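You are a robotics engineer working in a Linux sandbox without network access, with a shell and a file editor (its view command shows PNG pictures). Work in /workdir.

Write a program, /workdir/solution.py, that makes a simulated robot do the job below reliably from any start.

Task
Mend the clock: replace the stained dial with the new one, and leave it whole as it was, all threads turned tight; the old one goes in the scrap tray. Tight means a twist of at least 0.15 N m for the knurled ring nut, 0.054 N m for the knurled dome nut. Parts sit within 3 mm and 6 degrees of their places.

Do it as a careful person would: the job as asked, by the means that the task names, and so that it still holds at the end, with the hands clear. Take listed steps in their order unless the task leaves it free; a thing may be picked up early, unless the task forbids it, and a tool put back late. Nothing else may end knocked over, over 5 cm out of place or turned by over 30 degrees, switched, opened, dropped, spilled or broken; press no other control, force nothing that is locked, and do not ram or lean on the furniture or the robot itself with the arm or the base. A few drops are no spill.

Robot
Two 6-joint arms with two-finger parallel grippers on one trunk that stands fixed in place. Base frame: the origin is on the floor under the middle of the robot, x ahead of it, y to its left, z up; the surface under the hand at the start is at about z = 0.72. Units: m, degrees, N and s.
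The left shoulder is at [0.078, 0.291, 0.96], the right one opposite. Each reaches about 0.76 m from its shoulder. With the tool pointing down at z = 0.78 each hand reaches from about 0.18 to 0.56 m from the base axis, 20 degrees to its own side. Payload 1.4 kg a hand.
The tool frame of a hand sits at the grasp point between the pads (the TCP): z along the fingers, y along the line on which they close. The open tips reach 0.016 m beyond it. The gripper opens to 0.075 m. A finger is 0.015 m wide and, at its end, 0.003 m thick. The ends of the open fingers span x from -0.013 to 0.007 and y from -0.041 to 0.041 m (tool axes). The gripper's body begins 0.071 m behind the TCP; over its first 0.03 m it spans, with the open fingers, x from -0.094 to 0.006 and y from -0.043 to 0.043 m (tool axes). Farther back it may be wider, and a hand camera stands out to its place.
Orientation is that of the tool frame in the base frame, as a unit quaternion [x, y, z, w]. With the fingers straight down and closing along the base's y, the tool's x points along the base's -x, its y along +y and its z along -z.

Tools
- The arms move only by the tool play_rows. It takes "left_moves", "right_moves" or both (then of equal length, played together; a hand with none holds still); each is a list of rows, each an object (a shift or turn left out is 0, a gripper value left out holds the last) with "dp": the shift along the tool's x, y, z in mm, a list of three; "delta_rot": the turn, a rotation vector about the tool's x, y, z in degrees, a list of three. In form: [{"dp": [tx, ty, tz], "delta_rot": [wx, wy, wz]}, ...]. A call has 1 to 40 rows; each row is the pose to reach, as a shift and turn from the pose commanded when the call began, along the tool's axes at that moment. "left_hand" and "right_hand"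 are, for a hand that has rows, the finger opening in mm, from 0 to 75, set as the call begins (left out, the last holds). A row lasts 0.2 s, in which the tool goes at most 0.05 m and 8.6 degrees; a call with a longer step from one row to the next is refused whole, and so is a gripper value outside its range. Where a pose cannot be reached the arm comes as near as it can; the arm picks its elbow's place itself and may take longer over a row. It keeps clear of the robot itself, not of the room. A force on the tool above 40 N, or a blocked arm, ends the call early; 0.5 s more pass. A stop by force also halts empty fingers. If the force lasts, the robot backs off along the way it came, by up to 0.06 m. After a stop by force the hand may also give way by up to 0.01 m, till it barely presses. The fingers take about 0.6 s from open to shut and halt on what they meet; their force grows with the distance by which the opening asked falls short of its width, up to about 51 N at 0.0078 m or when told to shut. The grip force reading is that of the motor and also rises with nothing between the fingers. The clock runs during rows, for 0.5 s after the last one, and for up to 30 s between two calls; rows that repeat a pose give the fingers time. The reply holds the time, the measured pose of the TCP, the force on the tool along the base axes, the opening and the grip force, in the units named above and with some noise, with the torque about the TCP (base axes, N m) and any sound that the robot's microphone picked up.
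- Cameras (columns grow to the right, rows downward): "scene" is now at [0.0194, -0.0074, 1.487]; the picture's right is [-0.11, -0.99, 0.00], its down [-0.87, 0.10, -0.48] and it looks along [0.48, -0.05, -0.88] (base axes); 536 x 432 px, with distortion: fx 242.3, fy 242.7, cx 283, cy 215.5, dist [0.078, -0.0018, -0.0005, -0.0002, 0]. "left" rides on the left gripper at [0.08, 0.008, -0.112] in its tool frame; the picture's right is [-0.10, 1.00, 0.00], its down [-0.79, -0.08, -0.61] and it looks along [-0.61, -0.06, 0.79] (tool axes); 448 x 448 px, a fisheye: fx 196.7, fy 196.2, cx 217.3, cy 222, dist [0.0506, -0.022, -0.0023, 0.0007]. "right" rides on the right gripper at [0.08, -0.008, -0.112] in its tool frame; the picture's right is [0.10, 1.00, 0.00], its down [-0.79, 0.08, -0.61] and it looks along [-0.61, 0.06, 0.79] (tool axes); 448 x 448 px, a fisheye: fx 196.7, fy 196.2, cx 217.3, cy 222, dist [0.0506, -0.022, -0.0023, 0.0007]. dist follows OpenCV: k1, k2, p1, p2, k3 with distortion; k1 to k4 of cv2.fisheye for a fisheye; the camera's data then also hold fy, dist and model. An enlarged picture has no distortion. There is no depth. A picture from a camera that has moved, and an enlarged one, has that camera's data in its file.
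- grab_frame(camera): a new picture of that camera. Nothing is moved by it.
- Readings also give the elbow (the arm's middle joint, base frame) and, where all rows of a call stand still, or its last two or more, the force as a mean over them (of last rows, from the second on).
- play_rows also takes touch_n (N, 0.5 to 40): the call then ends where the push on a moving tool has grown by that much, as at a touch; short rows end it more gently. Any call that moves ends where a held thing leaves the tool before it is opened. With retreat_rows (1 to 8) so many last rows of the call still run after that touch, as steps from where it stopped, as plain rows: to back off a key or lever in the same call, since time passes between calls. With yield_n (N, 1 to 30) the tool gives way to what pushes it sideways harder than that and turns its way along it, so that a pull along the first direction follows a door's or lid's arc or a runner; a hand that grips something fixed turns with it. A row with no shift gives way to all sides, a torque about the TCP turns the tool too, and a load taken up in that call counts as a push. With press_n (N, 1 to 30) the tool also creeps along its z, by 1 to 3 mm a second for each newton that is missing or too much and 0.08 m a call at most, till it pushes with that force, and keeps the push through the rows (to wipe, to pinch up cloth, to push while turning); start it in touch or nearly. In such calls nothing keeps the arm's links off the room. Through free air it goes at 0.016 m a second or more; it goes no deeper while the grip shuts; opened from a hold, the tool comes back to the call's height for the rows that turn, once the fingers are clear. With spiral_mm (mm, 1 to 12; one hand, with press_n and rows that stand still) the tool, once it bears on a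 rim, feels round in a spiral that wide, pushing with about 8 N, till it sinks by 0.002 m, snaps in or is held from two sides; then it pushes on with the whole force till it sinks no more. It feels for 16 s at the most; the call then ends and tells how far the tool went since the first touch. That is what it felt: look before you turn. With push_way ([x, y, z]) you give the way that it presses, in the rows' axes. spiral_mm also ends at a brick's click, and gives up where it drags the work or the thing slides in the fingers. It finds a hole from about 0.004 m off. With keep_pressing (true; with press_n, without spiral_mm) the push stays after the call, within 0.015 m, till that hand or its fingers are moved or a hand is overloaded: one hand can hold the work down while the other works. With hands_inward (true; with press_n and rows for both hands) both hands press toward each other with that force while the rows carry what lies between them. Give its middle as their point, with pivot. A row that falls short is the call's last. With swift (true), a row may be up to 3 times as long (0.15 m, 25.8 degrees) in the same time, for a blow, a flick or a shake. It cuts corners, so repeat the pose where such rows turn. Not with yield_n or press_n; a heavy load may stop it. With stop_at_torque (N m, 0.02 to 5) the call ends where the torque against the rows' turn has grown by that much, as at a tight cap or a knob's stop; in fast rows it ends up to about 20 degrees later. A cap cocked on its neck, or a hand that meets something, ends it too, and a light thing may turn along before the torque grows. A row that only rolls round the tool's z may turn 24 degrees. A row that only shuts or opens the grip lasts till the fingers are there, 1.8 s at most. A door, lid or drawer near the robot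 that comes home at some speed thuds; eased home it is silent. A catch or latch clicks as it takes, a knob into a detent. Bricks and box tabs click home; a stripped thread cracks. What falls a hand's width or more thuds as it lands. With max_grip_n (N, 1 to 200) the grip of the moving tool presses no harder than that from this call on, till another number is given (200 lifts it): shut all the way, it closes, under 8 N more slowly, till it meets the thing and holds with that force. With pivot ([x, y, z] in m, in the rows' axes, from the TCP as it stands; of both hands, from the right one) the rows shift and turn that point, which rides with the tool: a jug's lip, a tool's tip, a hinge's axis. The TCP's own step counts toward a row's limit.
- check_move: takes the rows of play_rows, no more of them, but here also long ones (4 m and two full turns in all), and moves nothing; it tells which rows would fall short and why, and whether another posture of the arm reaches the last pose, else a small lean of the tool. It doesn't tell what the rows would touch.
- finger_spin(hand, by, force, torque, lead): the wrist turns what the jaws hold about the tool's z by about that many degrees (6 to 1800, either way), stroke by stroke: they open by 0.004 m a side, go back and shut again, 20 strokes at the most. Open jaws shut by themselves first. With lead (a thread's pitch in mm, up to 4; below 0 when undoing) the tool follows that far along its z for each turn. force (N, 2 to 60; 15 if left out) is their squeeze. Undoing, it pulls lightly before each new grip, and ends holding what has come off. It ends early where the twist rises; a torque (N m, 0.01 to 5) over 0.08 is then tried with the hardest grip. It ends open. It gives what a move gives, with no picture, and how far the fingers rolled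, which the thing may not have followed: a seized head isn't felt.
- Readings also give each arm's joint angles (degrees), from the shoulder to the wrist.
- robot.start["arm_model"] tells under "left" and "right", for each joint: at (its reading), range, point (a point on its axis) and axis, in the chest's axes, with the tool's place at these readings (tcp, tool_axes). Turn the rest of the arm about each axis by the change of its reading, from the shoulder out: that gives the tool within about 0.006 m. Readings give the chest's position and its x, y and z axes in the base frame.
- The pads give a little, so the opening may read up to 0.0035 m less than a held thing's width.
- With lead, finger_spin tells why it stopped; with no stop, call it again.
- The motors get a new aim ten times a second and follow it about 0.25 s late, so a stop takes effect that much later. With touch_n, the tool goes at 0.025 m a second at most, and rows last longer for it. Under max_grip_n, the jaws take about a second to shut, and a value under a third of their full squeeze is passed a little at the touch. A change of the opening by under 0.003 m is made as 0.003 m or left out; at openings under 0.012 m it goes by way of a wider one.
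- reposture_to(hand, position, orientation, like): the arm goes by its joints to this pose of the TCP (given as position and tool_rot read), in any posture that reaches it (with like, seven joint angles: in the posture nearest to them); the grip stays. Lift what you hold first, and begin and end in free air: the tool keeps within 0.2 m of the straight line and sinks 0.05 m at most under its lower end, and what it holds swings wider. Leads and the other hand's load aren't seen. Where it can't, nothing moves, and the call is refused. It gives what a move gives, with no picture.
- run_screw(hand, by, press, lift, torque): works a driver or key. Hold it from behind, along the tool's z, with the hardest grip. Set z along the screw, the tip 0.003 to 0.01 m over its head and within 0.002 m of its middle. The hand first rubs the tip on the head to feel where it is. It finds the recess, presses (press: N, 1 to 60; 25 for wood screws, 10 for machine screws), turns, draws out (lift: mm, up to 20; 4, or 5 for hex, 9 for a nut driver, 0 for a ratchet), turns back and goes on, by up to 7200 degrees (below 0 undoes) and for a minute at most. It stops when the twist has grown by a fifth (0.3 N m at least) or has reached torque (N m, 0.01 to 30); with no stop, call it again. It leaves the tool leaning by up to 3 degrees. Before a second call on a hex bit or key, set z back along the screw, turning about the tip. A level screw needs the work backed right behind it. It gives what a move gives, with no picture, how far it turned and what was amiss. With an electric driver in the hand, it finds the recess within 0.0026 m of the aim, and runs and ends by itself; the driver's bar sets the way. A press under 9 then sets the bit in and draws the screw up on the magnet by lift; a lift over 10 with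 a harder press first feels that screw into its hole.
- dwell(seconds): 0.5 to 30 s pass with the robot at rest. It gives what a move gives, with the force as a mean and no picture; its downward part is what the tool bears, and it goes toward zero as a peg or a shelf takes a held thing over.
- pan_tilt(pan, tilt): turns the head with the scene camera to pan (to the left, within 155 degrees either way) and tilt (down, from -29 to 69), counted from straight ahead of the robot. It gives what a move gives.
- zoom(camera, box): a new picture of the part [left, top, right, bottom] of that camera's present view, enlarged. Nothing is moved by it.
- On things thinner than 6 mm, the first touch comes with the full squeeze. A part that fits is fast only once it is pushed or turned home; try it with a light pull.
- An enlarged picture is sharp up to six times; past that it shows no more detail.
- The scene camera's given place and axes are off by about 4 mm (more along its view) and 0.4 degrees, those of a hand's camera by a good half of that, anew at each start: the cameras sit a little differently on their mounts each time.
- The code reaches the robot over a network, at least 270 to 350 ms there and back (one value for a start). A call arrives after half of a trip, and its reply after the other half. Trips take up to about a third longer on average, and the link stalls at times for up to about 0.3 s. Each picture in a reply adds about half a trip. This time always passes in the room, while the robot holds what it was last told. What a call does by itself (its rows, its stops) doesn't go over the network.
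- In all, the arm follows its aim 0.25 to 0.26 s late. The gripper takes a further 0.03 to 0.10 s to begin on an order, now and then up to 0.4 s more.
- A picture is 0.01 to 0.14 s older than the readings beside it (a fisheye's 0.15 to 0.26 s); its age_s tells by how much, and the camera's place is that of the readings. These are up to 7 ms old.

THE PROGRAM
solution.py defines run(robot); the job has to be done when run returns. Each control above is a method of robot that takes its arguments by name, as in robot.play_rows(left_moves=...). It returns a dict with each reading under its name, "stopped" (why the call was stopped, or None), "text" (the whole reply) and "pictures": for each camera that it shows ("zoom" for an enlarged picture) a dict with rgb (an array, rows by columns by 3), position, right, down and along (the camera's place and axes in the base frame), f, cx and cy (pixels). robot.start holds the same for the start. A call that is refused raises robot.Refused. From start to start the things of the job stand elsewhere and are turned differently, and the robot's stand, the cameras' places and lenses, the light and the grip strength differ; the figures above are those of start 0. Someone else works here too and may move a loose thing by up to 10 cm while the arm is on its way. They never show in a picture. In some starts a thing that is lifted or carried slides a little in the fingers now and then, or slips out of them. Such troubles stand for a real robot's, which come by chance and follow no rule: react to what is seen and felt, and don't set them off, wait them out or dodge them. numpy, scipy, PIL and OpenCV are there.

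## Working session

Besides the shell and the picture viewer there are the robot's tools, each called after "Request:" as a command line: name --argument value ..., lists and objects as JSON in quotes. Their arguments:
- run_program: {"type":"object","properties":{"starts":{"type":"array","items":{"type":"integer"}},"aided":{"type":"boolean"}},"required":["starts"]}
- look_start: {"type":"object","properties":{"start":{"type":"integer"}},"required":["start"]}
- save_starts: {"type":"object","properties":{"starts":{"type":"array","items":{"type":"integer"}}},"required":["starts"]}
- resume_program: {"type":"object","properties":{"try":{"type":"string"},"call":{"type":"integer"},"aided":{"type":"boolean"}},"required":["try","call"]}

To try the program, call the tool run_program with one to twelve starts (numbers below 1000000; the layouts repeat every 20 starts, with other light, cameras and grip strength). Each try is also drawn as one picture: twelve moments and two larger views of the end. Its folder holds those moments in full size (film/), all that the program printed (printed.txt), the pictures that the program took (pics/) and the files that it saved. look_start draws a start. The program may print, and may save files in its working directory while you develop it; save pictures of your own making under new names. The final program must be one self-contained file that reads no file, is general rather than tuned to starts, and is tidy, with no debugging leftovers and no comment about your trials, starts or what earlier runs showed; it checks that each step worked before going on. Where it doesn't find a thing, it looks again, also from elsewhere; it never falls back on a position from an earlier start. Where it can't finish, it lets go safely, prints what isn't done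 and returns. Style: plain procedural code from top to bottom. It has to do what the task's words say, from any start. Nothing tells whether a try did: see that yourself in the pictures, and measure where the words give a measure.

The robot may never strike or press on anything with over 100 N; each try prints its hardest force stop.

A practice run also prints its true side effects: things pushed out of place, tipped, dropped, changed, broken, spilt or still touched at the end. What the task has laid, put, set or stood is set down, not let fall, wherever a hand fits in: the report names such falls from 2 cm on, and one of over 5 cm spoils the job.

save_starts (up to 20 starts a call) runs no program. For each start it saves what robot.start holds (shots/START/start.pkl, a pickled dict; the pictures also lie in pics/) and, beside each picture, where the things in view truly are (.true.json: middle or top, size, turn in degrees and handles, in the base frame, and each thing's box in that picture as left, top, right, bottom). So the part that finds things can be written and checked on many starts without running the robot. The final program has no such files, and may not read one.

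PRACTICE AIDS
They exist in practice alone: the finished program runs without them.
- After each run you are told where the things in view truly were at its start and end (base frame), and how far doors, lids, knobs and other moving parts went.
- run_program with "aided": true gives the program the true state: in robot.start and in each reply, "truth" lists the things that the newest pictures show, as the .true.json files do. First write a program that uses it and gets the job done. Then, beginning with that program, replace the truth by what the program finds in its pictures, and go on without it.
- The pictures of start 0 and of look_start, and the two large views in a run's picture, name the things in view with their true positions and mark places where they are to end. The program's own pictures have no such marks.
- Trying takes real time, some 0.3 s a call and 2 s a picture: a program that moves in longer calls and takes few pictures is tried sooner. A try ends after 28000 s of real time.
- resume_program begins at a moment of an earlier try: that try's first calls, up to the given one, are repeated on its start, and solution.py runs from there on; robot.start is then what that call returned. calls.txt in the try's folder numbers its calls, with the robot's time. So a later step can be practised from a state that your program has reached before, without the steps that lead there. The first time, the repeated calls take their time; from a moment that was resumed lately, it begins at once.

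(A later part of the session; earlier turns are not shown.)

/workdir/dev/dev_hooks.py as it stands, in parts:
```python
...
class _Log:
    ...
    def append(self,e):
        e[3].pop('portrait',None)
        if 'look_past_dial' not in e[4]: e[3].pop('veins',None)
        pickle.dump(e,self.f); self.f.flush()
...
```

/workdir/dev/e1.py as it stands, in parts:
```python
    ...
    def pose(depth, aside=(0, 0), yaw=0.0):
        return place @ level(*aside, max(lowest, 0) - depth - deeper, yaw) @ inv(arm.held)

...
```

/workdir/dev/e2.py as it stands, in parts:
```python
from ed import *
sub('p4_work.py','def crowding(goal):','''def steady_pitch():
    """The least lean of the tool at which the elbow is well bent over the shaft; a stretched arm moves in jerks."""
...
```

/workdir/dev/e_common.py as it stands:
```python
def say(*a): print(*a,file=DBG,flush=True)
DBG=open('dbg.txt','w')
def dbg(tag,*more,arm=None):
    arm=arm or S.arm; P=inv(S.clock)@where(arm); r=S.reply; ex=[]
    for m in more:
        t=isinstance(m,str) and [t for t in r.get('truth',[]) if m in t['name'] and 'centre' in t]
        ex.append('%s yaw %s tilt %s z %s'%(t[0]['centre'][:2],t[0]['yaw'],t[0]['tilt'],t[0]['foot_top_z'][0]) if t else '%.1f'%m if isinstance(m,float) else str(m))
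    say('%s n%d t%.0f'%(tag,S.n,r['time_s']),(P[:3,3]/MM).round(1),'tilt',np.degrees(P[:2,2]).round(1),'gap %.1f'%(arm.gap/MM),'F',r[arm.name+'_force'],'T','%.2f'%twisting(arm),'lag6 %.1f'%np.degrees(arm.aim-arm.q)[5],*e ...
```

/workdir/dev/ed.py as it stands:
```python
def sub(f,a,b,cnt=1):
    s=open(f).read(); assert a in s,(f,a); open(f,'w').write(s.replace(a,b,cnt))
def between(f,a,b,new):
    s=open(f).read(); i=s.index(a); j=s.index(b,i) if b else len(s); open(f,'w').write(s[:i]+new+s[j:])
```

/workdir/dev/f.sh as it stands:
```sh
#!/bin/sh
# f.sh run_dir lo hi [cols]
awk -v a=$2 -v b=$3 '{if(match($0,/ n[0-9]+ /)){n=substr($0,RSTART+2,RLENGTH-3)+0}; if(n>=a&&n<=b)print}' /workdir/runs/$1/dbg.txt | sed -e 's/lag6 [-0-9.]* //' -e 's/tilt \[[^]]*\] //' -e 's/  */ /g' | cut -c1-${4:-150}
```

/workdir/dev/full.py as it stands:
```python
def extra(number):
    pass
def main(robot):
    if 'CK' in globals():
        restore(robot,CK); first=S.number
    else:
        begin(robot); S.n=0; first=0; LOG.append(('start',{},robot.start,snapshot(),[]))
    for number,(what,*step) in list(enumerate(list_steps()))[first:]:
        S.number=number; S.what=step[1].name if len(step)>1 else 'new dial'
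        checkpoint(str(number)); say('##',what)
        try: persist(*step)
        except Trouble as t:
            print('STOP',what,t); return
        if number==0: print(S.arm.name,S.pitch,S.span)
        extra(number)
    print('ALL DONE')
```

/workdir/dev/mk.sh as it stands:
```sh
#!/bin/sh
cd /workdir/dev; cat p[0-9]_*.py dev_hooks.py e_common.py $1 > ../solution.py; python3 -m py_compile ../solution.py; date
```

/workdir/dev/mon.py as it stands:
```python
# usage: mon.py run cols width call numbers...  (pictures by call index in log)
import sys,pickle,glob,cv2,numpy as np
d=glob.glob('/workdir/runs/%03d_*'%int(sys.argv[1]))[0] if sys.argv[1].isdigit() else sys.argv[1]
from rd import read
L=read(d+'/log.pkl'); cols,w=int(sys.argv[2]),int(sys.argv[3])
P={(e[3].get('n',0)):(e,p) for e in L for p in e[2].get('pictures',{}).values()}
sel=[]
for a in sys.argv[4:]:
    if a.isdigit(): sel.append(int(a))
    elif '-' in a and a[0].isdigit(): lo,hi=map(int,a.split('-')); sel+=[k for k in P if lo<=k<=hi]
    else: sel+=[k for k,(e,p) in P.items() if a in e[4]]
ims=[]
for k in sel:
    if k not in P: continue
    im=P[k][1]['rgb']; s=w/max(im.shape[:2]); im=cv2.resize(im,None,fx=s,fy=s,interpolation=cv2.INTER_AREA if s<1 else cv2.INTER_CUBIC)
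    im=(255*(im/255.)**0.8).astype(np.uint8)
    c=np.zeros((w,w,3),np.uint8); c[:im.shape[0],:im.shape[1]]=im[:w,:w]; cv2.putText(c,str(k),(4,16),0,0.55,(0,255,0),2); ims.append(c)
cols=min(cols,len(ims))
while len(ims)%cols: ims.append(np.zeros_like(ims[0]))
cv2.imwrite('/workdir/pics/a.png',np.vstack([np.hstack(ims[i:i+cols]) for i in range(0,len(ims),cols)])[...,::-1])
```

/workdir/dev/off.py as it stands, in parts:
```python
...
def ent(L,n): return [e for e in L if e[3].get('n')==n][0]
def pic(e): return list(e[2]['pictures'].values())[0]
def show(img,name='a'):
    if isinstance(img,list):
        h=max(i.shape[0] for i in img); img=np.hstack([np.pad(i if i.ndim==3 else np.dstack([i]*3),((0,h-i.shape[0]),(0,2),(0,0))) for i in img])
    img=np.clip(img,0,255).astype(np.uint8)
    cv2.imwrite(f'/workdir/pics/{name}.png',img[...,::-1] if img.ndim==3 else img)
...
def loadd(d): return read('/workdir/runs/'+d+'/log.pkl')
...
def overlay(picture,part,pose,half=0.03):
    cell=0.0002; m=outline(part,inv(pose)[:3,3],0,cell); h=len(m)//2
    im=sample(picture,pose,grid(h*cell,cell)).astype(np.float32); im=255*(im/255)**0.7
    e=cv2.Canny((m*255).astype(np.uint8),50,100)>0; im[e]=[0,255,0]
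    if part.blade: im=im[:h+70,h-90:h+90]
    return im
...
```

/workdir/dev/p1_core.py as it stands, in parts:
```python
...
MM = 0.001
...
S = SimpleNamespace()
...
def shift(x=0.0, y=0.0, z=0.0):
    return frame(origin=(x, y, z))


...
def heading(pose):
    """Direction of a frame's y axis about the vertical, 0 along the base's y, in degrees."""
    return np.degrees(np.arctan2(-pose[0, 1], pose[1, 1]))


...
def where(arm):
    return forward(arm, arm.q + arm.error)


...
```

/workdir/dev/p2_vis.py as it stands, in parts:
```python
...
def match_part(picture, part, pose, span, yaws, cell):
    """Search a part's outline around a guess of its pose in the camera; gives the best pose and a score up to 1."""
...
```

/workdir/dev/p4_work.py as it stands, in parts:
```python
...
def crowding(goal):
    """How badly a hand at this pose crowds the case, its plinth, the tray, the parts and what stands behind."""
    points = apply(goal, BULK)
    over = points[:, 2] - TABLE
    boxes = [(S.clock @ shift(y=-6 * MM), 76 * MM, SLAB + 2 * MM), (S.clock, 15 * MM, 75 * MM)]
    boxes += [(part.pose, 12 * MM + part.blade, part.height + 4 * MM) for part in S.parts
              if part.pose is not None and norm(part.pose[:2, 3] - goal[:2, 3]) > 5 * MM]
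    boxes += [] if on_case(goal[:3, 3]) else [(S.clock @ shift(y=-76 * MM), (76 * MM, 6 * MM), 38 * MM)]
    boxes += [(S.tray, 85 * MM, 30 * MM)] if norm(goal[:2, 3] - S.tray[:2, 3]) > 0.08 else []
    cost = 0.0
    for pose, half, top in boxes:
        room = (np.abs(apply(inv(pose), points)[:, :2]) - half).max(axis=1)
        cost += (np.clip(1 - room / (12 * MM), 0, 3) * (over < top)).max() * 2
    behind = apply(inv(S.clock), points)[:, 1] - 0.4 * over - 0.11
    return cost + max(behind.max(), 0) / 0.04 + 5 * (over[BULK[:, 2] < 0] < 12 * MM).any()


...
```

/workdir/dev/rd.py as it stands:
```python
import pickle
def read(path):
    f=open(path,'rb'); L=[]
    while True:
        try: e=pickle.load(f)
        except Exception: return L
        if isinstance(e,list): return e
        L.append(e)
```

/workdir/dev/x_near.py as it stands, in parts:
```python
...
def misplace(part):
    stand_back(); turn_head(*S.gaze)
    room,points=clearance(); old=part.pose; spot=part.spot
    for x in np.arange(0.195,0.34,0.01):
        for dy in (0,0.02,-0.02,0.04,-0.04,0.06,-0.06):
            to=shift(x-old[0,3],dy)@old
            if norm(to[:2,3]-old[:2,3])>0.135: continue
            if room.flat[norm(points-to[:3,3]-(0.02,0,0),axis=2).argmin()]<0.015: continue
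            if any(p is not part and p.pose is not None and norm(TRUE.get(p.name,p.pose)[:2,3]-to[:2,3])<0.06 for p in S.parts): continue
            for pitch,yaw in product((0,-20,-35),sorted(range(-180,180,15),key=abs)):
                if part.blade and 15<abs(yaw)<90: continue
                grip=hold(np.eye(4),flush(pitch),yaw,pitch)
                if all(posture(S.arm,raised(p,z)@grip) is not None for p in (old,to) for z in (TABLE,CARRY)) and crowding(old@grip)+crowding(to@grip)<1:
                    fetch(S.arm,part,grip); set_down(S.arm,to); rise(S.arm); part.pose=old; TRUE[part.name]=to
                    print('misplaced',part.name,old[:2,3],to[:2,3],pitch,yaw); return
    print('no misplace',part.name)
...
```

```bash
cd /workdir; dev/f.sh 040_start103 174 208 190 | grep -v "^home\|look n" | head -60; cd dev; python3 - <<'E'
from off import *
L=loadd('040_start103')
for e in L:
    n=e[3].get('n',0)
    if 176<=n<=215:
        vars(S).update(e[3])
        t=[t for t in e[2].get('truth',[]) if ('dome' in t['name'] or 'minute' in t['name']) and 'centre' in t]
        print(n,e[0][:5],e[4][-3:],(where(S.arm)[:3,3]*1000).round(0),'%.0f'%(S.arm.gap*1000),[(t['name'][-8:],t['centre'],t['tilt']) for t in t])
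E
```

```text
land n174 t346 [ -40.6 -134.1 -32.4] gap 31.8 F [-2.7, 1.4, 9.1] T 0.02 7
 see dome nut n176 0.63 [-1.18 0.47] -0.0 like 0
landed n176 t348 [ -40.4 -134. -33. ] gap 32.2 F [1.4, -2.8, 1.2] T 0.05 [0.338, 0.103] yaw -131.0 tilt 0 z 0.72 -0.2 3.1
land n179 t353 [ -37.6 -128.3 -34.2] gap 32.2 F [1.2, -1.6, 6.6] T 0.00 7
 see dome nut n181 0.63 [-0.44 0.53] 0.0 like 0
landed n181 t355 [ -37.1 -128.3 -33. ] gap 32.2 F [0.9, -1.8, 1.5] T 0.03 [0.338, 0.103] yaw -131.0 tilt 0 z 0.72 3.5 -2.2
land n184 t361 [ -43.9 -134.9 -33.9] gap 31.8 F [-3.5, 1.1, 8.5] T 0.05 7
 see dome nut n186 0.62 [ 0.14 -0.47] 0.0 like 0
landed n186 t363 [ -43.2 -135.4 -32.8] gap 32.2 F [2.7, -2.6, 0.8] T 0.00 [0.338, 0.103] yaw -131.0 tilt 0 z 0.72 -2.7 4.5
land n189 t368 [ -39.5 -127.5 -34.2] gap 31.8 F [-0.2, -2.5, 9.3] T 0.02 7
 see dome nut n191 0.63 [-0.26 0.35] 0.0 like 0
landed n191 t371 [ -39.1 -127.7 -32.9] gap 32.2 F [1.2, -1.8, 1.4] T 0.03 [0.338, 0.103] yaw -131.0 tilt 0 z 0.72 1.7 -2.9
fetched n193 t376 [ -42.9 -132.4 -15.7] gap 12.6 F [1.9, -1.8, -2.1] T 0.02 [0.337, 0.107] yaw -134.0 tilt 1 z 0.736
land n198 t385 [ -22. -201.5 -32.7] gap 12.6 F [-2.6, 0.9, 9.0] T 0.05 7
down n199 t388 [ -21.4 -201.8 -31.9] gap 12.6 F [0.8, -1.7, 3.1] T 0.01 lag6 0.3
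 [200 play_rows] ['heard: thud, thud, thud']
 see minute hand n206 0.39 [-1.63 -4.2 ] -1.0 like 0
== checkpoint near call 208
## back minute hand
176 zoom ['spot_part', 'see_part', 'zoom'] [340.  99. 720.] 32 [('ute hand', [0.363, 0.168, 0.724], 0), ('dome nut', [0.338, 0.103, 0.726], 0)]
177 play_ ['straddle_on_table', 'move', 'play'] [343.  97. 727.] 32 [('ute hand', [0.363, 0.168, 0.724], 0), ('dome nut', [0.338, 0.103, 0.726], 0)]
178 play_ ['land', 'move', 'play'] [345.  96. 719.] 32 [('ute hand', [0.363, 0.168, 0.724], 0), ('dome nut', [0.338, 0.103, 0.726], 0)]
179 play_ ['land', 'move', 'play'] [345.  96. 719.] 32 [('ute hand', [0.363, 0.168, 0.724], 0), ('dome nut', [0.338, 0.103, 0.726], 0)]
180 play_ ['land', 'press', 'play'] [345.  95. 720.] 32 [('ute hand', [0.363, 0.168, 0.724], 0), ('dome nut', [0.338, 0.103, 0.726], 0)]
181 zoom ['spot_part', 'see_part', 'zoom'] [345.  95. 720.] 32 [('ute hand', [0.363, 0.168, 0.724], 0), ('dome nut', [0.338, 0.103, 0.726], 0)]
182 play_ ['straddle_on_table', 'move', 'play'] [341. 101. 727.] 32 [('ute hand', [0.363, 0.168, 0.724], 0), ('dome nut', [0.338, 0.103, 0.726], 0)]
183 play_ ['land', 'move', 'play'] [339. 102. 719.] 32 [('ute hand', [0.363, 0.168, 0.724], 0), ('dome nut', [0.338, 0.103, 0.726], 0)]
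184 play_ ['land', 'move', 'play'] [339. 102. 719.] 32 [('ute hand', [0.363, 0.168, 0.724], 0), ('dome nut', [0.338, 0.103, 0.726], 0)]
185 play_ ['land', 'press', 'play'] [338. 101. 720.] 32 [('ute hand', [0.363, 0.168, 0.724], 0), ('dome nut', [0.338, 0.103, 0.726], 0)]
186 zoom ['spot_part', 'see_part', 'zoom'] [338. 101. 720.] 32 [('ute hand', [0.363, 0.168, 0.724], 0), ('dome nut', [0.338, 0.103, 0.726], 0)]
187 play_ ['straddle_on_table', 'move', 'play'] [345.  99. 728.] 32 [('ute hand', [0.363, 0.168, 0.724], 0), ('dome nut', [0.338, 0.103, 0.726], 0)]
188 play_ ['land', 'move', 'play'] [346.  98. 719.] 32 [('ute hand', [0.363, 0.168, 0.724], 0), ('dome nut', [0.338, 0.103, 0.726], 0)]
189 play_ ['land', 'move', 'play'] [346.  98. 719.] 32 [('ute hand', [0.363, 0.168, 0.724], 0), ('dome nut', [0.338, 0.103, 0.726], 0)]
190 play_ ['land', 'press', 'play'] [346.  97. 720.] 32 [('ute hand', [0.363, 0.168, 0.724], 0), ('dome nut', [0.338, 0.103, 0.726], 0)]
191 zoom ['spot_part', 'see_part', 'zoom'] [346.  97. 720.] 32 [('ute hand', [0.363, 0.168, 0.724], 0), ('dome nut', [0.338, 0.103, 0.726], 0)]
192 play_ ['grip_part', 'fingers', 'play'] [347.  97. 720.] 13 [('ute hand', [0.363, 0.168, 0.724], 0), ('dome nut', [0.342, 0.103, 0.726], 0)]
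193 play_ ['fetch', 'move', 'play'] [341. 101. 737.] 13 [('ute hand', [0.363, 0.168, 0.724], 0), ('dome nut', [0.337, 0.107, 0.743], 1)]
194 play_ ['rise', 'move', 'play'] [342. 103. 797.] 13 [('ute hand', [0.363, 0.168, 0.724], 0), ('dome nut', [0.336, 0.108, 0.802], 1)]
195 play_ ['set_down', 'travel', 'play'] [275.  80. 797.] 13 [('ute hand', [0.363, 0.168, 0.724], 0), ('dome nut', [0.27, 0.088, 0.801], 1)]
196 play_ ['set_down', 'move', 'play'] [272.  81. 735.] 13 [('ute hand', [0.363, 0.168, 0.724], 0), ('dome nut', [0.269, 0.089, 0.74], 1)]
197 play_ ['land', 'move', 'play'] [272.  80. 721.] 13 [('ute hand', [0.363, 0.168, 0.724], 0), ('dome nut', [0.269, 0.089, 0.726], 1)]
198 play_ ['land', 'move', 'play'] [272.  80. 720.] 13 [('ute hand', [0.363, 0.168, 0.724], 0), ('dome nut', [0.269, 0.089, 0.726], 1)]
199 play_ ['land', 'press', 'play'] [272.  80. 721.] 13 [('ute hand', [0.363, 0.168, 0.724], 0), ('dome nut', [0.269, 0.089, 0.726], 1)]
200 play_ ['release', 'fingers', 'play'] [268.  80. 721.] 27 [('ute hand', [0.363, 0.168, 0.724], 0), ('dome nut', [0.786, 0.868, 0.014], 78)]
201 play_ ['set_down', 'move', 'play'] [274.  78. 746.] 27 [('ute hand', [0.363, 0.168, 0.724], 0), ('dome nut', [0.943, 0.953, 0.006], 0)]
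202 play_ ['rise', 'move', 'play'] [273.  79. 797.] 27 [('ute hand', [0.363, 0.168, 0.724], 0), ('dome nut', [0.943, 0.953, 0.006], 0)]
203 play_ ['rest', 'travel', 'play'] [251. 402. 890.] 75 [('ute hand', [0.363, 0.168, 0.724], 0), ('dome nut', [0.943, 0.953, 0.006], 0)]
204 grab_ ['misplace', 'turn_head', 'take_overview'] [251. 402. 890.] 75 [('ute hand', [0.363, 0.168, 0.724], 0), ('dome nut', [0.943, 0.953, 0.006], 0)]
205 play_ ['straddle_on_table', 'travel', 'play'] [347. 167. 798.] 75 [('ute hand', [0.363, 0.168, 0.724], 0), ('dome nut', [0.943, 0.953, 0.006], 0)]
206 zoom ['spot_part', 'see_part', 'zoom'] [347. 167. 798.] 75 [('ute hand', [0.363, 0.168, 0.724], 0)]
207 play_ ['let_go', 'press', 'play'] [347. 168. 797.] 75 [('ute hand', [0.363, 0.168, 0.724], 0)]
208 play_ ['release', 'fingers', 'play'] [347. 168. 797.] 75 [('ute hand', [0.363, 0.168, 0.724], 0)]
209 play_ ['rest', 'travel', 'play'] [254. 401. 891.] 75 [('ute hand', [0.363, 0.168, 0.724], 0)]
210 grab_ ['seek', 'turn_head', 'take_overview'] [254. 401. 891.] 75 [('ute hand', [0.363, 0.168, 0.724], 0)]
211 zoom ['find_part', 'picture_clock', 'zoom'] [254. 401. 891.] 75 [('ute hand', [0.363, 0.168, 0.724], 0)]
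212 zoom ['seek', 'find_part', 'zoom'] [254. 401. 891.] 75 [('ute hand', [0.363, 0.168, 0.724], 0)]
213 zoom ['seek', 'find_part', 'zoom'] [254. 401. 891.] 75 [('ute hand', [0.363, 0.168, 0.724], 0)]
214 zoom ['seek', 'find_part', 'zoom'] [254. 401. 891.] 75 [('ute hand', [0.363, 0.168, 0.724], 0)]
215 zoom ['seek', 'find_part', 'zoom'] [254. 401. 891.] 75 [('ute hand', [0.363, 0.168, 0.724], 0)]
```

```bash
cd /workdir/dev; python3 - <<'E'
from ed import *
sub('p4_work.py','''    boxes += [(part.pose, 12 * MM + part.blade, part.height + 4 * MM) for part in S.parts
              if part.pose is not None and norm(part.pose[:2, 3] - goal[:2, 3]) > 5 * MM]''','''    boxes += [(part.pose @ shift(y=part.blade / 2), (12 * MM, 12 * MM + part.blade / 2), part.height + 4 * MM)
              for part in S.parts if part.pose is not None and norm(part.pose[:2, 3] - goal[:2, 3]) > 5 * MM]''')
sub('x_near.py',"            if room.flat[","            if (inv(S.clock)@to)[1,3]<-0.175 or np.abs((inv(S.clock)@to)[:2,3]).max()<0.11: continue\n            if room.flat[")
E
cd ..; python3 dev/mon.py runs/040_start103 4 330 206 285 287 291
```

```text
(no output)
```

View /workdir/pics/a.png

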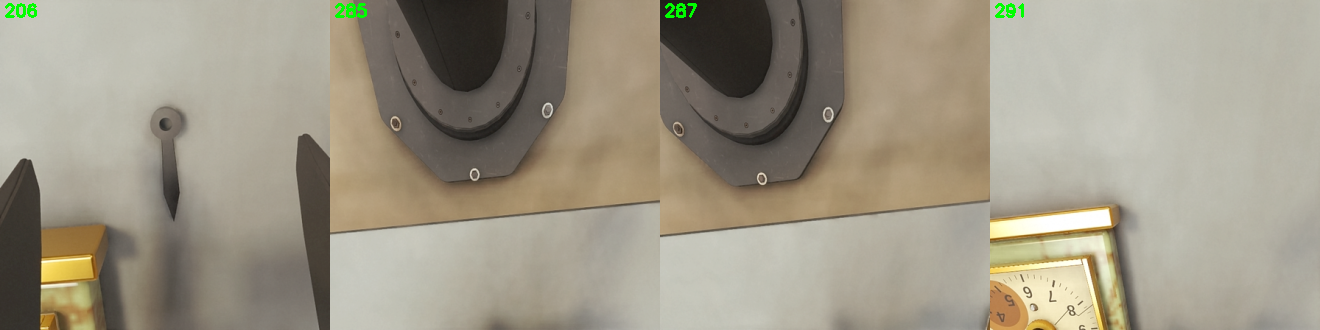

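```bash
cd /workdir/dev; cat > t14.py <<'E'
from off import *
L=loadd('040_start103')
ims=[]
for n in (164,206):
    e=ent(L,n); vars(S).update(e[3]); arm=S.arm; part=S.parts[1]
    pose=ent(L,n-1)[3]['parts'][1].pose
    if pose is None: pose=part.spot
    guess=inv(where(arm)@arm.eye)@pose; p=pic(e); print(p['rgb'].shape,p['f'],norm(guess[:3,3]))
    a,s=match_part(p,part,guess,40*MM,np.arange(-15,16,3),0.6*MM); print(s,(inv(guess)@a)[:3,3]/MM,heading(inv(guess)@a))
    b,s=match_part(p,part,a,2*MM,np.arange(-3,3.1,.5),0.2*MM); print(s,(inv(guess)@b)[:3,3]/MM,heading(inv(guess)@b))
    ims.append(cv2.resize(overlay(p,part,b),None,fx=2,fy=2))
show(ims)
E
python3 t14.py; cd ..; grep -h "see minute\|see hour" runs/039*/dbg.txt runs/040*/dbg.txt runs/03[5-7]*/dbg.txt | awk '{print $5}' | sort | uniq -c | awk '{printf "%s:%s ",$2,$1}'
```

```text
(448, 448, 3) 1029.1 0.17166230851760503
0.7120112776756287 [-1.93 -2.53  0.  ] -1.0911773857605079e-15
0.6657326817512512 [-2.1  -2.34  0.  ] -0.5000000000000007
(448, 448, 3) 707.0 0.2272844894368999
0.48261770606040955 [-2.87 -4.8   0.  ] -2.9999999999999996
0.39233261346817017 [-1.63 -4.2   0.  ] -0.9999999999999997
0.06:2 0.32:1 0.33:1 0.35:1 0.36:1 0.39:4 0.40:3 0.41:4 0.42:5 0.43:5 0.44:4 0.45:3 0.46:3 0.47:9 0.48:8 0.49:14 0.50:9 0.51:12 0.52:6 0.53:10 0.54:14 0.55:13 0.56:19 0.57:10 0.58:15 0.59:24 0.60:16 0.61:26 0.62:24 0.63:30 0.64:31 0.65:43 0.66:25 0.67:23 0.68:10 0.69:8 0.70:2 0.71:1 0.72:2 
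```

View /workdir/pics/a.png

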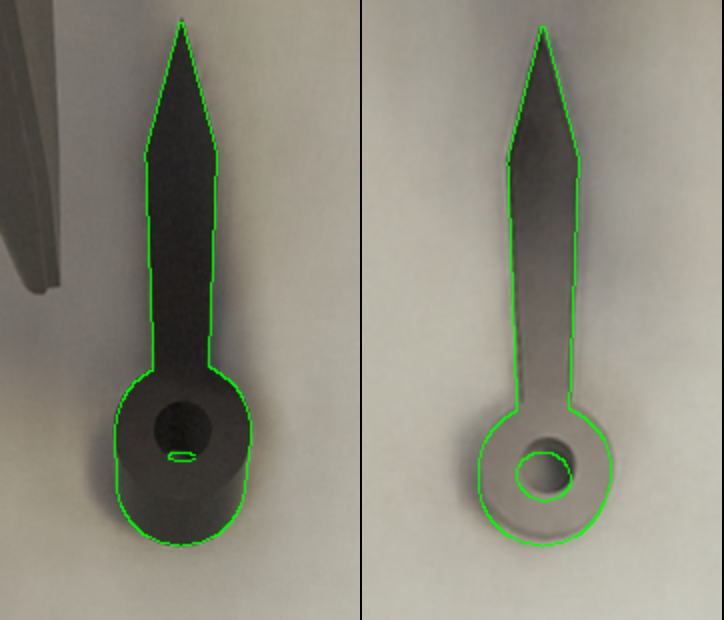

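```bash
cd /workdir/dev; cat full.py x_near.py > tmp.py; ./mk.sh tmp.py
```

```text
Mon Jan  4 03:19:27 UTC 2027
```

Request:
run_program --starts '[104,119,105,116]' --aided true

```text
start 104: the program ran to its end; ended at 419 s after 238 calls; force stops 0; side effects: none; picture: runs/041_start104/film.png
truly, at the start (base frame, m): new dial middle [0.275, 0.202, 0.727], turned 134.0 degrees; knurled ring nut middle [0.32, -0.09, 0.757], turned -90.0 degrees; hour hand middle [0.332, -0.09, 0.765], turned -90.0 degrees; minute hand middle [0.339, -0.09, 0.774], turned -90.0 degrees; knurled dome nut middle [0.32, -0.09, 0.784], turned -90.0 degrees; stained dial middle [0.32, -0.09, 0.757], turned -90.0 degrees; scrap tray top [0.39, -0.35, 0.724], turned -90.0 degrees; scrap tray middle [0.39, -0.35, 0.734], turned -90.0 degrees; onyx clock case middle [0.314, -0.09, 0.752], turned -90.0 degrees; round gem middle [0.32, -0.56, 0.726], turned -90.0 degrees; leaflet middle [0.667, -0.14, 0.853], turned -80.0 degrees; small round gem middle [0.32, -0.63, 0.726], turned -90.0 degrees; rose attar vial middle [0.31, 0.395, 0.75], turned -78.0 degrees; square gem middle [0.39, -0.63, 0.726], turned -110.0 degrees; drop gem middle [0.248, -0.629, 0.726], turned 60.0 degrees
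truly, at the end (base frame, m): new dial middle [0.275, 0.202, 0.727], turned 134.0 degrees; knurled ring nut middle [0.32, -0.09, 0.757], turned -90.0 degrees; hour hand middle [0.331, -0.09, 0.765], turned -90.0 degrees; minute hand middle [0.224, -0.242, 0.724], turned -177.0 degrees; knurled dome nut middle [0.26, -0.192, 0.726], turned -139.0 degrees; stained dial middle [0.32, -0.09, 0.757], turned -90.0 degrees; scrap tray top [0.39, -0.35, 0.724], turned -90.0 degrees; rose attar vial middle [0.31, 0.395, 0.75], turned -78.0 degrees; khus attar vial middle [0.26, 0.475, 0.75], turned -55.0 degrees; onyx clock case middle [0.314, -0.09, 0.752], turned -90.0 degrees; scrap tray middle [0.39, -0.35, 0.734], turned -90.0 degrees; jasmine attar vial middle [0.39, 0.475, 0.75], turned -110.0 degrees; attar gift stand middle [0.34, 0.655, 0.732], turned -90.0 degrees; round gem middle [0.32, -0.56, 0.726], turned -90.0 degrees; drop gem middle [0.248, -0.629, 0.726], turned 60.0 degrees; small round gem middle [0.32, -0.63, 0.726], turned -90.0 degrees
right 0 (-72, 150)
misplace failed the dome nut is not where it was
misplaced minute hand [ 0.27 -0.22] [ 0.23 -0.22] 0 0
Mishap: the minute hand is not where it was.
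Mishap: the minute hand is not where it was.
Mishap: the minute hand is not where it was.
Mishap: the minute hand is not where it was.
Mishap: the minute hand is not where it was.
Mishap: the minute hand is not where it was.
Mishap: the minute hand is not where it was.
EXC Trouble('too many mishaps')

start 119: the program ran to its end; ended at 471 s after 268 calls; force stops 0; side effects: none; picture: runs/041_start119/film.png
truly, at the start (base frame, m): new dial middle [0.38, 0.078, 0.727], turned -151.0 degrees; knurled ring nut middle [0.32, -0.14, 0.757], turned -90.0 degrees; hour hand middle [0.332, -0.14, 0.765], turned -90.0 degrees; minute hand middle [0.339, -0.14, 0.774], turned -90.0 degrees; knurled dome nut middle [0.32, -0.14, 0.784], turned -90.0 degrees; stained dial middle [0.32, -0.14, 0.757], turned -90.0 degrees; scrap tray top [0.39, -0.4, 0.724], turned -90.0 degrees; onyx clock case middle [0.314, -0.14, 0.752], turned -90.0 degrees; scrap tray middle [0.39, -0.4, 0.734], turned -90.0 degrees; rose attar vial middle [0.31, 0.345, 0.75], turned -78.0 degrees; leaflet middle [0.661, -0.154, 0.853], turned -96.0 degrees; round gem middle [0.32, -0.61, 0.726], turned -90.0 degrees
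truly, at the end (base frame, m): new dial middle [0.38, 0.078, 0.727], turned -151.0 degrees; knurled ring nut middle [0.318, -0.141, 0.757], turned -90.0 degrees; hour hand middle [0.33, -0.141, 0.765], turned -90.0 degrees; minute hand middle [0.225, -0.272, 0.724], turned 176.0 degrees; knurled dome nut middle [0.228, -0.325, 0.726], turned -75.0 degrees; stained dial middle [0.318, -0.141, 0.757], turned -90.0 degrees; scrap tray top [0.39, -0.4, 0.724], turned -90.0 degrees; khus attar vial middle [0.26, 0.425, 0.75], turned -55.0 degrees; onyx clock case middle [0.312, -0.141, 0.752], turned -90.0 degrees; rose attar vial middle [0.31, 0.345, 0.75], turned -78.0 degrees; jasmine attar vial middle [0.39, 0.425, 0.75], turned -110.0 degrees; scrap tray middle [0.39, -0.4, 0.734], turned -90.0 degrees; attar gift stand middle [0.34, 0.605, 0.732], turned -90.0 degrees; round gem middle [0.32, -0.61, 0.726], turned -90.0 degrees; drop gem middle [0.248, -0.679, 0.726], turned 60.0 degrees; small round gem middle [0.32, -0.68, 0.726], turned -90.0 degrees
right 0 (-84, 144)
misplaced dome nut [ 0.33 -0.26] [ 0.23 -0.32] 0 -90
misplaced minute hand [ 0.27 -0.27] [ 0.23 -0.25] 0 0
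Mishap: the minute hand is not where it was.
Mishap: the minute hand is not where it was.
Mishap: the minute hand is not where it was.
Mishap: the minute hand is not where it was.
Mishap: the minute hand is not where it was.
Mishap: the minute hand is not where it was.
Mishap: the minute hand is not where it was.
EXC Trouble('too many mishaps')

start 105: the program ran to its end; ended at 491 s after 279 calls; force stops 0; side effects: none; picture: runs/041_start105/film.png
truly, at the start (base frame, m): new dial middle [0.357, 0.1, 0.727], turned 129.0 degrees; knurled ring nut middle [0.32, -0.09, 0.757], turned -90.0 degrees; hour hand middle [0.332, -0.09, 0.765], turned -90.0 degrees; minute hand middle [0.339, -0.09, 0.774], turned -90.0 degrees; knurled dome nut middle [0.32, -0.09, 0.784], turned -90.0 degrees; stained dial middle [0.32, -0.09, 0.757], turned -90.0 degrees; scrap tray top [0.39, -0.35, 0.724], turned -90.0 degrees; onyx clock case middle [0.314, -0.09, 0.752], turned -90.0 degrees; scrap tray middle [0.39, -0.35, 0.734], turned -90.0 degrees; leaflet middle [0.628, -0.188, 0.853], turned -87.0 degrees; round gem middle [0.32, -0.56, 0.726], turned -90.0 degrees; rose attar vial middle [0.31, 0.395, 0.75], turned -78.0 degrees
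truly, at the end (base frame, m): new dial middle [0.357, 0.1, 0.727], turned 129.0 degrees; knurled ring nut middle [0.32, -0.09, 0.757], turned -90.0 degrees; hour hand middle [0.331, -0.09, 0.765], turned -90.0 degrees; minute hand middle [0.215, -0.224, 0.724], turned 178.0 degrees; knurled dome nut middle [0.214, -0.271, 0.726], turned -139.0 degrees; stained dial middle [0.32, -0.09, 0.757], turned -90.0 degrees; scrap tray top [0.39, -0.35, 0.724], turned -90.0 degrees; onyx clock case middle [0.314, -0.09, 0.752], turned -90.0 degrees; rose attar vial middle [0.31, 0.395, 0.75], turned -78.0 degrees; khus attar vial middle [0.26, 0.475, 0.75], turned -55.0 degrees; jasmine attar vial middle [0.39, 0.475, 0.75], turned -110.0 degrees; scrap tray middle [0.39, -0.35, 0.734], turned -90.0 degrees; attar gift stand middle [0.34, 0.655, 0.732], turned -90.0 degrees; round gem middle [0.32, -0.56, 0.726], turned -90.0 degrees; leaflet middle [0.628, -0.188, 0.853], turned -87.0 degrees; drop gem middle [0.248, -0.629, 0.726], turned 60.0 degrees
right 0 (-72, 150)
misplaced dome nut [ 0.33 -0.22] [ 0.23 -0.28] 0 -90
misplaced minute hand [ 0.26 -0.23] [ 0.23 -0.21] 0 0
Mishap: the minute hand is not where it was.
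Mishap: a pose is beyond the right arm's reach.
Mishap: a pose is beyond the right arm's reach.
Mishap: a pose is beyond the right arm's reach.
Mishap: a pose is beyond the right arm's reach.
Mishap: a pose is beyond the right arm's reach.
Mishap: the minute hand is not where it was.
EXC Trouble('too many mishaps')

start 116: the program ran to its end; ended at 796 s after 396 calls; force stops 0; side effects: none; picture: runs/041_start116/film.png
truly, at the start (base frame, m): new dial middle [0.425, 0.152, 0.727], turned 112.0 degrees; knurled ring nut middle [0.37, -0.09, 0.757], turned -90.0 degrees; hour hand middle [0.382, -0.09, 0.765], turned -90.0 degrees; minute hand middle [0.389, -0.09, 0.774], turned -90.0 degrees; knurled dome nut middle [0.37, -0.09, 0.784], turned -90.0 degrees; stained dial middle [0.37, -0.09, 0.757], turned -90.0 degrees; scrap tray top [0.44, -0.35, 0.724], turned -90.0 degrees; onyx clock case middle [0.364, -0.09, 0.752], turned -90.0 degrees; scrap tray middle [0.44, -0.35, 0.734], turned -90.0 degrees; leaflet middle [0.65, 0.008, 0.853], turned -98.0 degrees; rose attar vial middle [0.36, 0.395, 0.75], turned -78.0 degrees
truly, at the end (base frame, m): new dial middle [0.425, 0.152, 0.727], turned 112.0 degrees; knurled ring nut middle [0.369, -0.091, 0.757], turned -90.0 degrees; hour hand middle [0.381, -0.091, 0.765], turned -90.0 degrees; minute hand middle [0.388, -0.09, 0.774], turned -89.0 degrees; knurled dome nut middle [0.369, -0.091, 0.784], turned -51.0 degrees; stained dial middle [0.369, -0.091, 0.757], turned -90.0 degrees; scrap tray top [0.443, -0.35, 0.724], turned -90.0 degrees; khus attar vial middle [0.31, 0.475, 0.75], turned -55.0 degrees; rose attar vial middle [0.36, 0.395, 0.75], turned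 -78.0 degrees; jasmine attar vial middle [0.44, 0.475, 0.75], turned -110.0 degrees; scrap tray middle [0.443, -0.35, 0.734], turned -90.0 degrees; round gem middle [0.37, -0.56, 0.726], turned -90.0 degrees; drop gem middle [0.298, -0.629, 0.726], turned 60.0 degrees; small round gem middle [0.37, -0.63, 0.726], turned -90.0 degrees; attar gift stand middle [0.39, 0.655, 0.732], turned -90.0 degrees; square gem middle [0.44, -0.63, 0.726], turned -110.0 degrees
right 0 (-72, 144)
misplaced dome nut [ 0.33 -0.22] [ 0.23 -0.22] 0 -90
misplaced minute hand [ 0.39 -0.22] [ 0.28 -0.28] 0 -90
Mishap: the minute hand is not where it was.
back minute hand 215
Mishap: the dome nut is not where it was.
Mishap: a pose is beyond the right arm's reach.
Mishap: a pose is beyond the right arm's reach.
back dome nut 395
EXC Fin()
```

```bash
cd /workdir; for s in 104 119 105 116; do echo "=== $s"; awk '/checkpoint 2/{p=1} p' runs/041_start$s/dbg.txt | grep -v "^home\|look n\|^pull\|ticks\|  dial n\|^land \|^holder\|^lower\|^tug\|^stroke\|^tight\|twist" | awk '!/tile/ || $5>0.7' | sed -e 's/  */ /g' -e 's/tilt \[[^]]*\] //' -e 's/lag6 [-0-9.]* //' | uniq | cut -c1-190 | head -44; done
```

```text
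=== 104
== checkpoint 2 call 69
## take the minute hand off
 [78 play_rows] ['heard: pop']
down n84 t200 [135.2 -50.1 -31.9] gap 11.7 F [1.0, 0.6, 0.3] T 0.01 lag6 0.4
 see minute hand n87 0.50 [2.2 0.28] 0.0 like 0
parked n87 t204 [132.4 -45.6 -3.6] gap 25.7 F [-0.1, -1.0, -2.0] T 0.02 [0.269, -0.241] yaw 180.0 tilt 0 z 0.72
 see dome nut n92 0.67 [-1.83 0.95] 0.0 like 0
 see dome nut n95 0.00 [-12. 12.84] 0.0 like 0
 see minute hand n102 0.57 [0.35 0.63] -0.0 like 0
 see minute hand n105 0.49 [-0.19 -0.01] 0.0 like 0
 see minute hand n108 0.36 [0.03 0.4 ] 0.0 like 0
landed n108 t245 [134.9 -52.3 -33. ] gap 30.6 F [-0.2, 1.1, 1.7] T 0.02 [0.269, -0.241] yaw 180.0 tilt 0 z 0.72 0.5 1.9
fetched n110 t251 [133.7 -48.6 -11.9] gap 11.8 F [0.7, 1.0, -1.9] T 0.05 [0.271, -0.241] yaw -176.0 tilt 1 z 0.74
down n115 t261 [133.5 -96.6 -32.3] gap 12.0 F [2.0, -0.3, -1.6] T 0.06 lag6 0.3
== checkpoint near call 118
## back minute hand
grip minute hand 0.10 right 0 15 True
 see minute hand n120 0.06 [ 9. 26.09] 16.5 like 0
MISHAP 120 the minute hand is not where it was
 tile minute hand n135 0.73 [376. -15. 720.]
 tile minute hand n136 0.83 [ 221. -222. 720.]
grip minute hand 1.51 right -20 15 False
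 see minute hand n139 0.40 [1.37 2.27] 3.0 like 0
MISHAP 139 the minute hand is not where it was
 tile minute hand n154 0.72 [376. -15. 720.]
 tile minute hand n155 0.83 [ 221. -222. 720.]
grip minute hand 1.58 right -20 165 False
 see minute hand n158 0.26 [0.78 2.47] 3.0 like 0
MISHAP 158 the minute hand is not where it was
 tile minute hand n173 0.72 [376. -15. 720.]
 tile minute hand n174 0.83 [ 221. -222. 720.]
grip minute hand 2.30 right -35 15 False
 see minute hand n177 0.15 [5.31 5.12] 8.0 like 0
MISHAP 177 the minute hand is not where it was
 tile minute hand n192 0.72 [376. -15. 720.]
 tile minute hand n193 0.84 [ 221. -222. 720.]
grip minute hand 2.61 right -20 15 False
 see minute hand n196 0.30 [ 0.82 -1.04] 1.0 like 0
MISHAP 196 the minute hand is not where it was
 tile minute hand n211 0.73 [376. -15. 720.]
 tile minute hand n212 0.83 [ 221. -222. 720.]
grip minute hand 2.68 right -20 165 False
 see minute hand n215 0.26 [0.82 2.43] 3.0 like 0
MISHAP 215 the minute hand is not where it was
=== 119
== checkpoint 2 call 81
## take the minute hand off
 [93 play_rows] ['heard: pop']
down n99 t228 [132.4 -40.5 -33.6] gap 11.8 F [1.1, 0.5, -0.3] T 0.01 lag6 0.1
 see minute hand n102 0.51 [2.25 4.08] -0.5 like 0
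parked n102 t232 [130. -35.9 -3.5] gap 25.7 F [-0.4, -0.5, -1.6] T 0.01 [0.277, -0.291] yaw 180.0 tilt 0 z 0.72
 see dome nut n107 0.66 [-2. 1.84] -0.0 like 0
 see dome nut n110 0.67 [-0.24 0.1 ] 0.0 like 0
 see dome nut n114 0.63 [ 1.14 -0.04] 0.0 like 0
landed n114 t253 [124.7 20.1 -33. ] gap 31.9 F [0.6, 1.1, 1.9] T 0.07 [0.338, -0.263] yaw -75.0 tilt 0 z 0.72 -0.0 1.1
fetched n116 t258 [124.9 22.7 -12.3] gap 12.7 F [0.6, 0.3, -2.8] T 0.01 [0.34, -0.263] yaw -75.0 tilt 0 z 0.74
down n121 t269 [188.2 -91.1 -33.1] gap 12.7 F [1.7, -0.1, -2.7] T 0.05 lag6 -0.0
 see minute hand n128 0.56 [0.69 0.24] 0.5 like 0
 see minute hand n131 0.53 [-0.31 -0.73] -0.0 like 0
 see minute hand n134 0.40 [0.2 1.4] 0.5 like 0
landed n134 t292 [133.3 -45.2 -33. ] gap 31.0 F [1.4, 0.6, 0.1] T 0.02 [0.277, -0.291] yaw 180.0 tilt 0 z 0.72 -0.1 4.5
 see minute hand n138 0.31 [-0.35 0.43] 0.0 like 0
landed n138 t298 [133.1 -37.7 -31.4] gap 31.0 F [1.1, -0.2, -2.0] T 0.03 [0.277, -0.291] yaw 180.0 tilt 0 z 0.72 -0.7 -2.6
fetched n140 t304 [134. -41.4 -11.8] gap 11.8 F [0.6, 0.5, -3.3] T 0.03 [0.275, -0.292] yaw 177.0 tilt 0 z 0.739
down n145 t314 [113.5 -89.9 -31.7] gap 11.8 F [1.7, -0.2, -0.8] T 0.00 lag6 0.4
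== checkpoint near call 148
## back minute hand
grip minute hand 0.10 right 0 -15 True
 see minute hand n150 0.08 [-35.97 27.26] -5.5 like 0
MISHAP 150 the minute hand is not where it was
 tile minute hand n165 0.71 [367. -67. 720.]
 tile minute hand n166 0.83 [ 217. -253. 720.]
grip minute hand 1.88 right -35 15 False
 see minute hand n169 0.15 [0.81 4.37] 3.0 like 0
MISHAP 169 the minute hand is not where it was
 tile minute hand n184 0.71 [367. -67. 720.]
 tile minute hand n185 0.84 [ 217. -253. 720.]
grip minute hand 2.98 right -35 15 False
 see minute hand n188 0.15 [2.45 3.11] 4.5 like 0
MISHAP 188 the minute hand is not where it was
 tile minute hand n203 0.72 [367. -67. 720.]
 tile minute hand n204 0.83 [ 217. -253. 720.]
grip minute hand 4.08 right -35 15 False
 see minute hand n207 0.15 [1.53 3.71] 3.5 like 0
MISHAP 207 the minute hand is not where it was
 tile minute hand n222 0.71 [367. -67. 720.]
 tile minute hand n223 0.84 [ 217. -253. 720.]
grip minute hand 4.41 right -35 60 False
 see minute hand n226 0.15 [2.89 3.07] 6.0 like 0
=== 105
== checkpoint 2 call 72
## take the minute hand off
 [83 play_rows] ['heard: pop']
down n115 t256 [137.2 -58.9 -34.1] gap 11.9 F [0.8, -0.1, -1.4] T 0.01 lag6 0.2
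 see minute hand n118 0.49 [6.18 1.62] 1.5 like 0
parked n118 t260 [134.9 -49.6 -2.6] gap 25.7 F [0.3, -0.4, -2.5] T 0.02 [0.259, -0.246] yaw -179.0 tilt 0 z 0.72
 see dome nut n123 0.68 [-0.87 1.42] -0.0 like 0
 see dome nut n126 0.69 [-0.97 0.6 ] -0.0 like 0
 see dome nut n130 0.66 [ 0.2 -0.28] -0.0 like 0
landed n130 t281 [122.9 1.1 -33. ] gap 31.7 F [1.8, -0.9, -0.7] T 0.04 [0.323, -0.214] yaw -141.0 tilt 0 z 0.72 -1.4 3.6
 see dome nut n135 0.66 [1.4 0.74] 0.0 like 0
landed n135 t288 [125.2 7.9 -32.7] gap 31.7 F [0.3, 0.5, -2.0] T 0.03 [0.323, -0.214] yaw -141.0 tilt 0 z 0.72 -0.5 -2.5
fetched n137 t293 [124.9 7.7 -11.1] gap 12.5 F [1.7, -0.5, -1.5] T 0.03 [0.325, -0.214] yaw -139.0 tilt 1 z 0.741
down n142 t304 [ 184.3 -104. -33.1] gap 12.5 F [0.7, -0.9, -1.8] T 0.03 lag6 -0.1
 see minute hand n149 0.54 [1. 2.64] 0.0 like 0
 see minute hand n152 0.50 [-1.04 -0.87] -0.0 like 0
 see minute hand n155 0.44 [0.02 0.08] 0.0 like 0
landed n155 t326 [140.1 -64.3 -33. ] gap 32.3 F [1.5, 0.3, -1.3] T 0.03 [0.259, -0.246] yaw -179.0 tilt 0 z 0.72 1.4 5.1
 see minute hand n159 0.31 [ 0.18 -0.64] 2.0 like 0
landed n159 t333 [137. -57. -33.] gap 32.3 F [-0.6, -0.5, -1.7] T 0.02 [0.259, -0.246] yaw -179.0 tilt 0 z 0.72 -0.8 -2.6
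fetched n161 t338 [137.5 -56.7 -11.7] gap 11.9 F [-2.2, 0.3, -0.6] T 0.03 [0.261, -0.246] yaw -179.0 tilt 1 z 0.741
down n167 t349 [ 116. -102.2 -32.7] gap 11.9 F [1.6, 1.1, -1.8] T 0.02 lag6 0.4
== checkpoint near call 170
## back minute hand
grip minute hand 0.10 right 0 15 True
 see minute hand n172 0.07 [12.43 25.79] 16.5 like 0
MISHAP 172 the minute hand is not where it was
 tile minute hand n186 0.71 [379. -16. 720.]
 tile minute hand n187 0.88 [ 218. -205. 720.]
grip minute hand 1.51 right -20 15 False
 [189 play_rows] ["right hand out of reach, approached as far as the arm can: row 10 (row 10: the arm would meet the robot's body; short by 0.005 m and 2.0 degrees)"]
MISHAP 189 a pose is beyond the right arm's reach
 tile minute hand n203 0.71 [380. -16. 720.]
 tile minute hand n204 0.88 [ 218. -205. 720.]
grip minute hand 1.58 right -20 165 False
 [206 play_rows] ["right hand out of reach, approached as far as the arm can: row 11 (row 11: the arm would meet the robot's body; short by 0.006 m and 3.0 degrees)"]
MISHAP 206 a pose is beyond the right arm's reach
 tile minute hand n220 0.71 [380. -16. 720.]
 tile minute hand n221 0.88 [ 218. -205. 720.]
grip minute hand 1.88 right -35 15 False
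 [223 play_rows] ["right hand out of reach, approached as far as the arm can: row 10 (row 10: the arm would meet the robot's body; short by 0.007 m and 2.0 degrees)"]
MISHAP 223 a pose is beyond the right arm's reach
 tile minute hand n237 0.71 [380. -16. 720.]
 tile minute hand n238 0.88 [ 218. -205. 720.]
=== 116
== checkpoint 2 call 72
## take the minute hand off
 [82 play_rows] ['heard: pop']
down n88 t201 [125.4 14.1 -31.9] gap 11.6 F [0.6, 1.0, 1.1] T 0.01 lag6 -0.3
 see minute hand n91 0.63 [0.9 0.71] 0.5 like 0
parked n91 t205 [124.6 16.1 -4.2] gap 25.6 F [-1.1, 0.0, -1.0] T 0.03 [0.403, -0.212] yaw -89.0 tilt 0 z 0.72
 see dome nut n96 0.66 [-0.77 2.35] -0.0 like 0
 see dome nut n99 0.67 [-0.93 0.04] 0.0 like 0
 see dome nut n103 0.65 [ 0.46 -0.64] 0.0 like 0
landed n103 t226 [129.4 -42.8 -33. ] gap 31.6 F [1.1, 0.2, 0.7] T 0.04 [0.328, -0.22] yaw 166.0 tilt 0 z 0.72 -2.1 1.5
 see dome nut n108 0.65 [0.87 0.63] 0.0 like 0
landed n108 t234 [131. -38.4 -33. ] gap 31.6 F [-1.0, 0.1, -0.6] T 0.05 [0.328, -0.22] yaw 166.0 tilt 0 z 0.72 -1.4 -2.3
fetched n110 t239 [131.3 -35.4 -10.7] gap 12.8 F [-0.4, 0.4, -1.2] T 0.00 [0.333, -0.22] yaw 165.0 tilt 1 z 0.742
down n115 t250 [ 131.9 -151.1 -33. ] gap 12.8 F [0.9, 0.7, 2.6] T 0.00 lag6 0.1
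 see minute hand n122 0.60 [-1.82 0. ] -0.0 like 0
 see minute hand n125 0.54 [-0.5 0.79] -0.0 like 0
 see minute hand n129 0.46 [-0.58 0.09] 0.0 like 0
landed n129 t274 [122. 14.3 -33. ] gap 31.2 F [2.4, 0.2, 1.3] T 0.01 [0.403, -0.212] yaw -89.0 tilt 0 z 0.72 -0.0 1.3
fetched n131 t279 [121.3 18.8 -11.9] gap 12.0 F [0.1, 0.0, -1.5] T 0.05 [0.406, -0.211] yaw -89.0 tilt 0 z 0.74
down n136 t290 [ 185.6 -100.2 -33. ] gap 12.0 F [1.3, 0.6, -0.1] T 0.01 lag6 -0.3
== checkpoint near call 139
## back minute hand
grip minute hand 0.00 right 0 0 True
 see minute hand n141 0.05 [16.12 31.77] 5.0 like 0
MISHAP 141 the minute hand is not where it was
 tile minute hand n156 0.90 [ 273. -274. 720.]
grip minute hand 1.50 right -20 0 False
 see minute hand n159 0.46 [ 3.46 -2.36] 1.0 like 0
 see minute hand n162 0.51 [0.41 0.38] 0.0 like 0
 see minute hand n166 0.45 [0.39 0.68] -0.5 like 0
landed n166 t331 [ 187.8 -104.3 -30.9] gap 30.4 F [-1.1, 0.9, 0.2] T 0.10 [0.289, -0.273] yaw -89.0 tilt 0 z 0.72 -2.9 0.5
 see minute hand n171 0.44 [-0.63 -0.37] 0.0 like 0
landed n171 t338 [186.7 -99.9 -30.9] gap 30.4 F [-0.7, 0.2, -0.5] T 0.04 [0.289, -0.273] yaw -89.0 tilt 0 z 0.72 1.7 0.2
fetched n173 t344 [ 187.6 -100.3 -11.2] gap 12.0 F [1.4, 0.2, -1.6] T 0.00 [0.288, -0.273] yaw -88.0 tilt 1 z 0.739
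down n179 t356 [124.8 16.9 -31.2] gap 12.0 F [-0.1, -0.3, 1.0] T 0.03 lag6 0.2
 see minute hand n182 0.49 [ 1.14 -0.11] 1.0 like 0
parked n182 t360 [121.3 15.4 -6.1] gap 25.6 F [-0.1, -0.3, -0.4] T 0.07 [0.405, -0.213] yaw -89.0 tilt 0 z 0.72
grip minute hand 0.10 right 0 -15 True
 see minute hand n185 0.64 [-0.66 1.74] 0.0 like 0
 see minute hand n188 0.63 [-0.34 -0.64] -0.5 like 0
 see minute hand n192 0.59 [0.3 1.06] 0.5 like 0
landed n192 t376 [124.8 15.1 -33. ] gap 30.4 F [3.0, 0.5, 0.9] T 0.02 [0.405, -0.213] yaw -89.0 tilt 0 z 0.72 -1.1 0.7
fetched n194 t381 [125.3 18.1 -13.1] gap 11.6 F [-0.1, -0.9, -2.2] T 0.03 [0.409, -0.214] yaw -87.0 tilt 0 z 0.739
 see minute hand n198 0.38 [-0.02 0.54] 1.5 like 0
```

```bash
cd /workdir; python3 dev/mon.py runs/041_start104 4 330 87 102 108 136 139 158 177 196; grep -h "meet the robot" runs/041_start116/dbg.txt | cut -c1-200; grep -A1 "^grip dome" runs/041_start116/dbg.txt | cut -c1-120
```

```text
   [237 play_rows] ["right hand out of reach, approached as far as the arm can: row 1 (row 1: the arm would meet the robot's body; short by 0.003 m and 0.0 degrees)"]
   [254 play_rows] ["right hand out of reach, approached as far as the arm can: row 10 (row 10: the arm would meet the robot's body; short by 0.005 m and 3.0 degrees)"]
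grip dome nut 0.00 right 0 0 True
grip dome nut 0.00 right 0 0 True
   see dome nut n218 0.00 [ 0. -0.] -0.0 like 0
--
grip dome nut 1.54 right -20 -75 False
grip dome nut 1.50 right -20 0 False
   see dome nut n236 0.69 [1.37 1.94] -0.0 like 0
--
grip dome nut 1.54 right -20 75 False
grip dome nut 1.50 right -20 0 False
   [254 play_rows] ["right hand out of reach, approached as far as the arm can: row 10 (row 10: the arm would meet the r
--
grip dome nut 1.88 right -35 0 False
grip dome nut 1.88 right -35 0 False
   see dome nut n272 0.73 [ 2.17 -2.7 ] -0.0 like 0
--
grip dome nut 0.00 right 0 0 True
   see dome nut n292 0.66 [-2.17  1.14] 0.0 like 0
```

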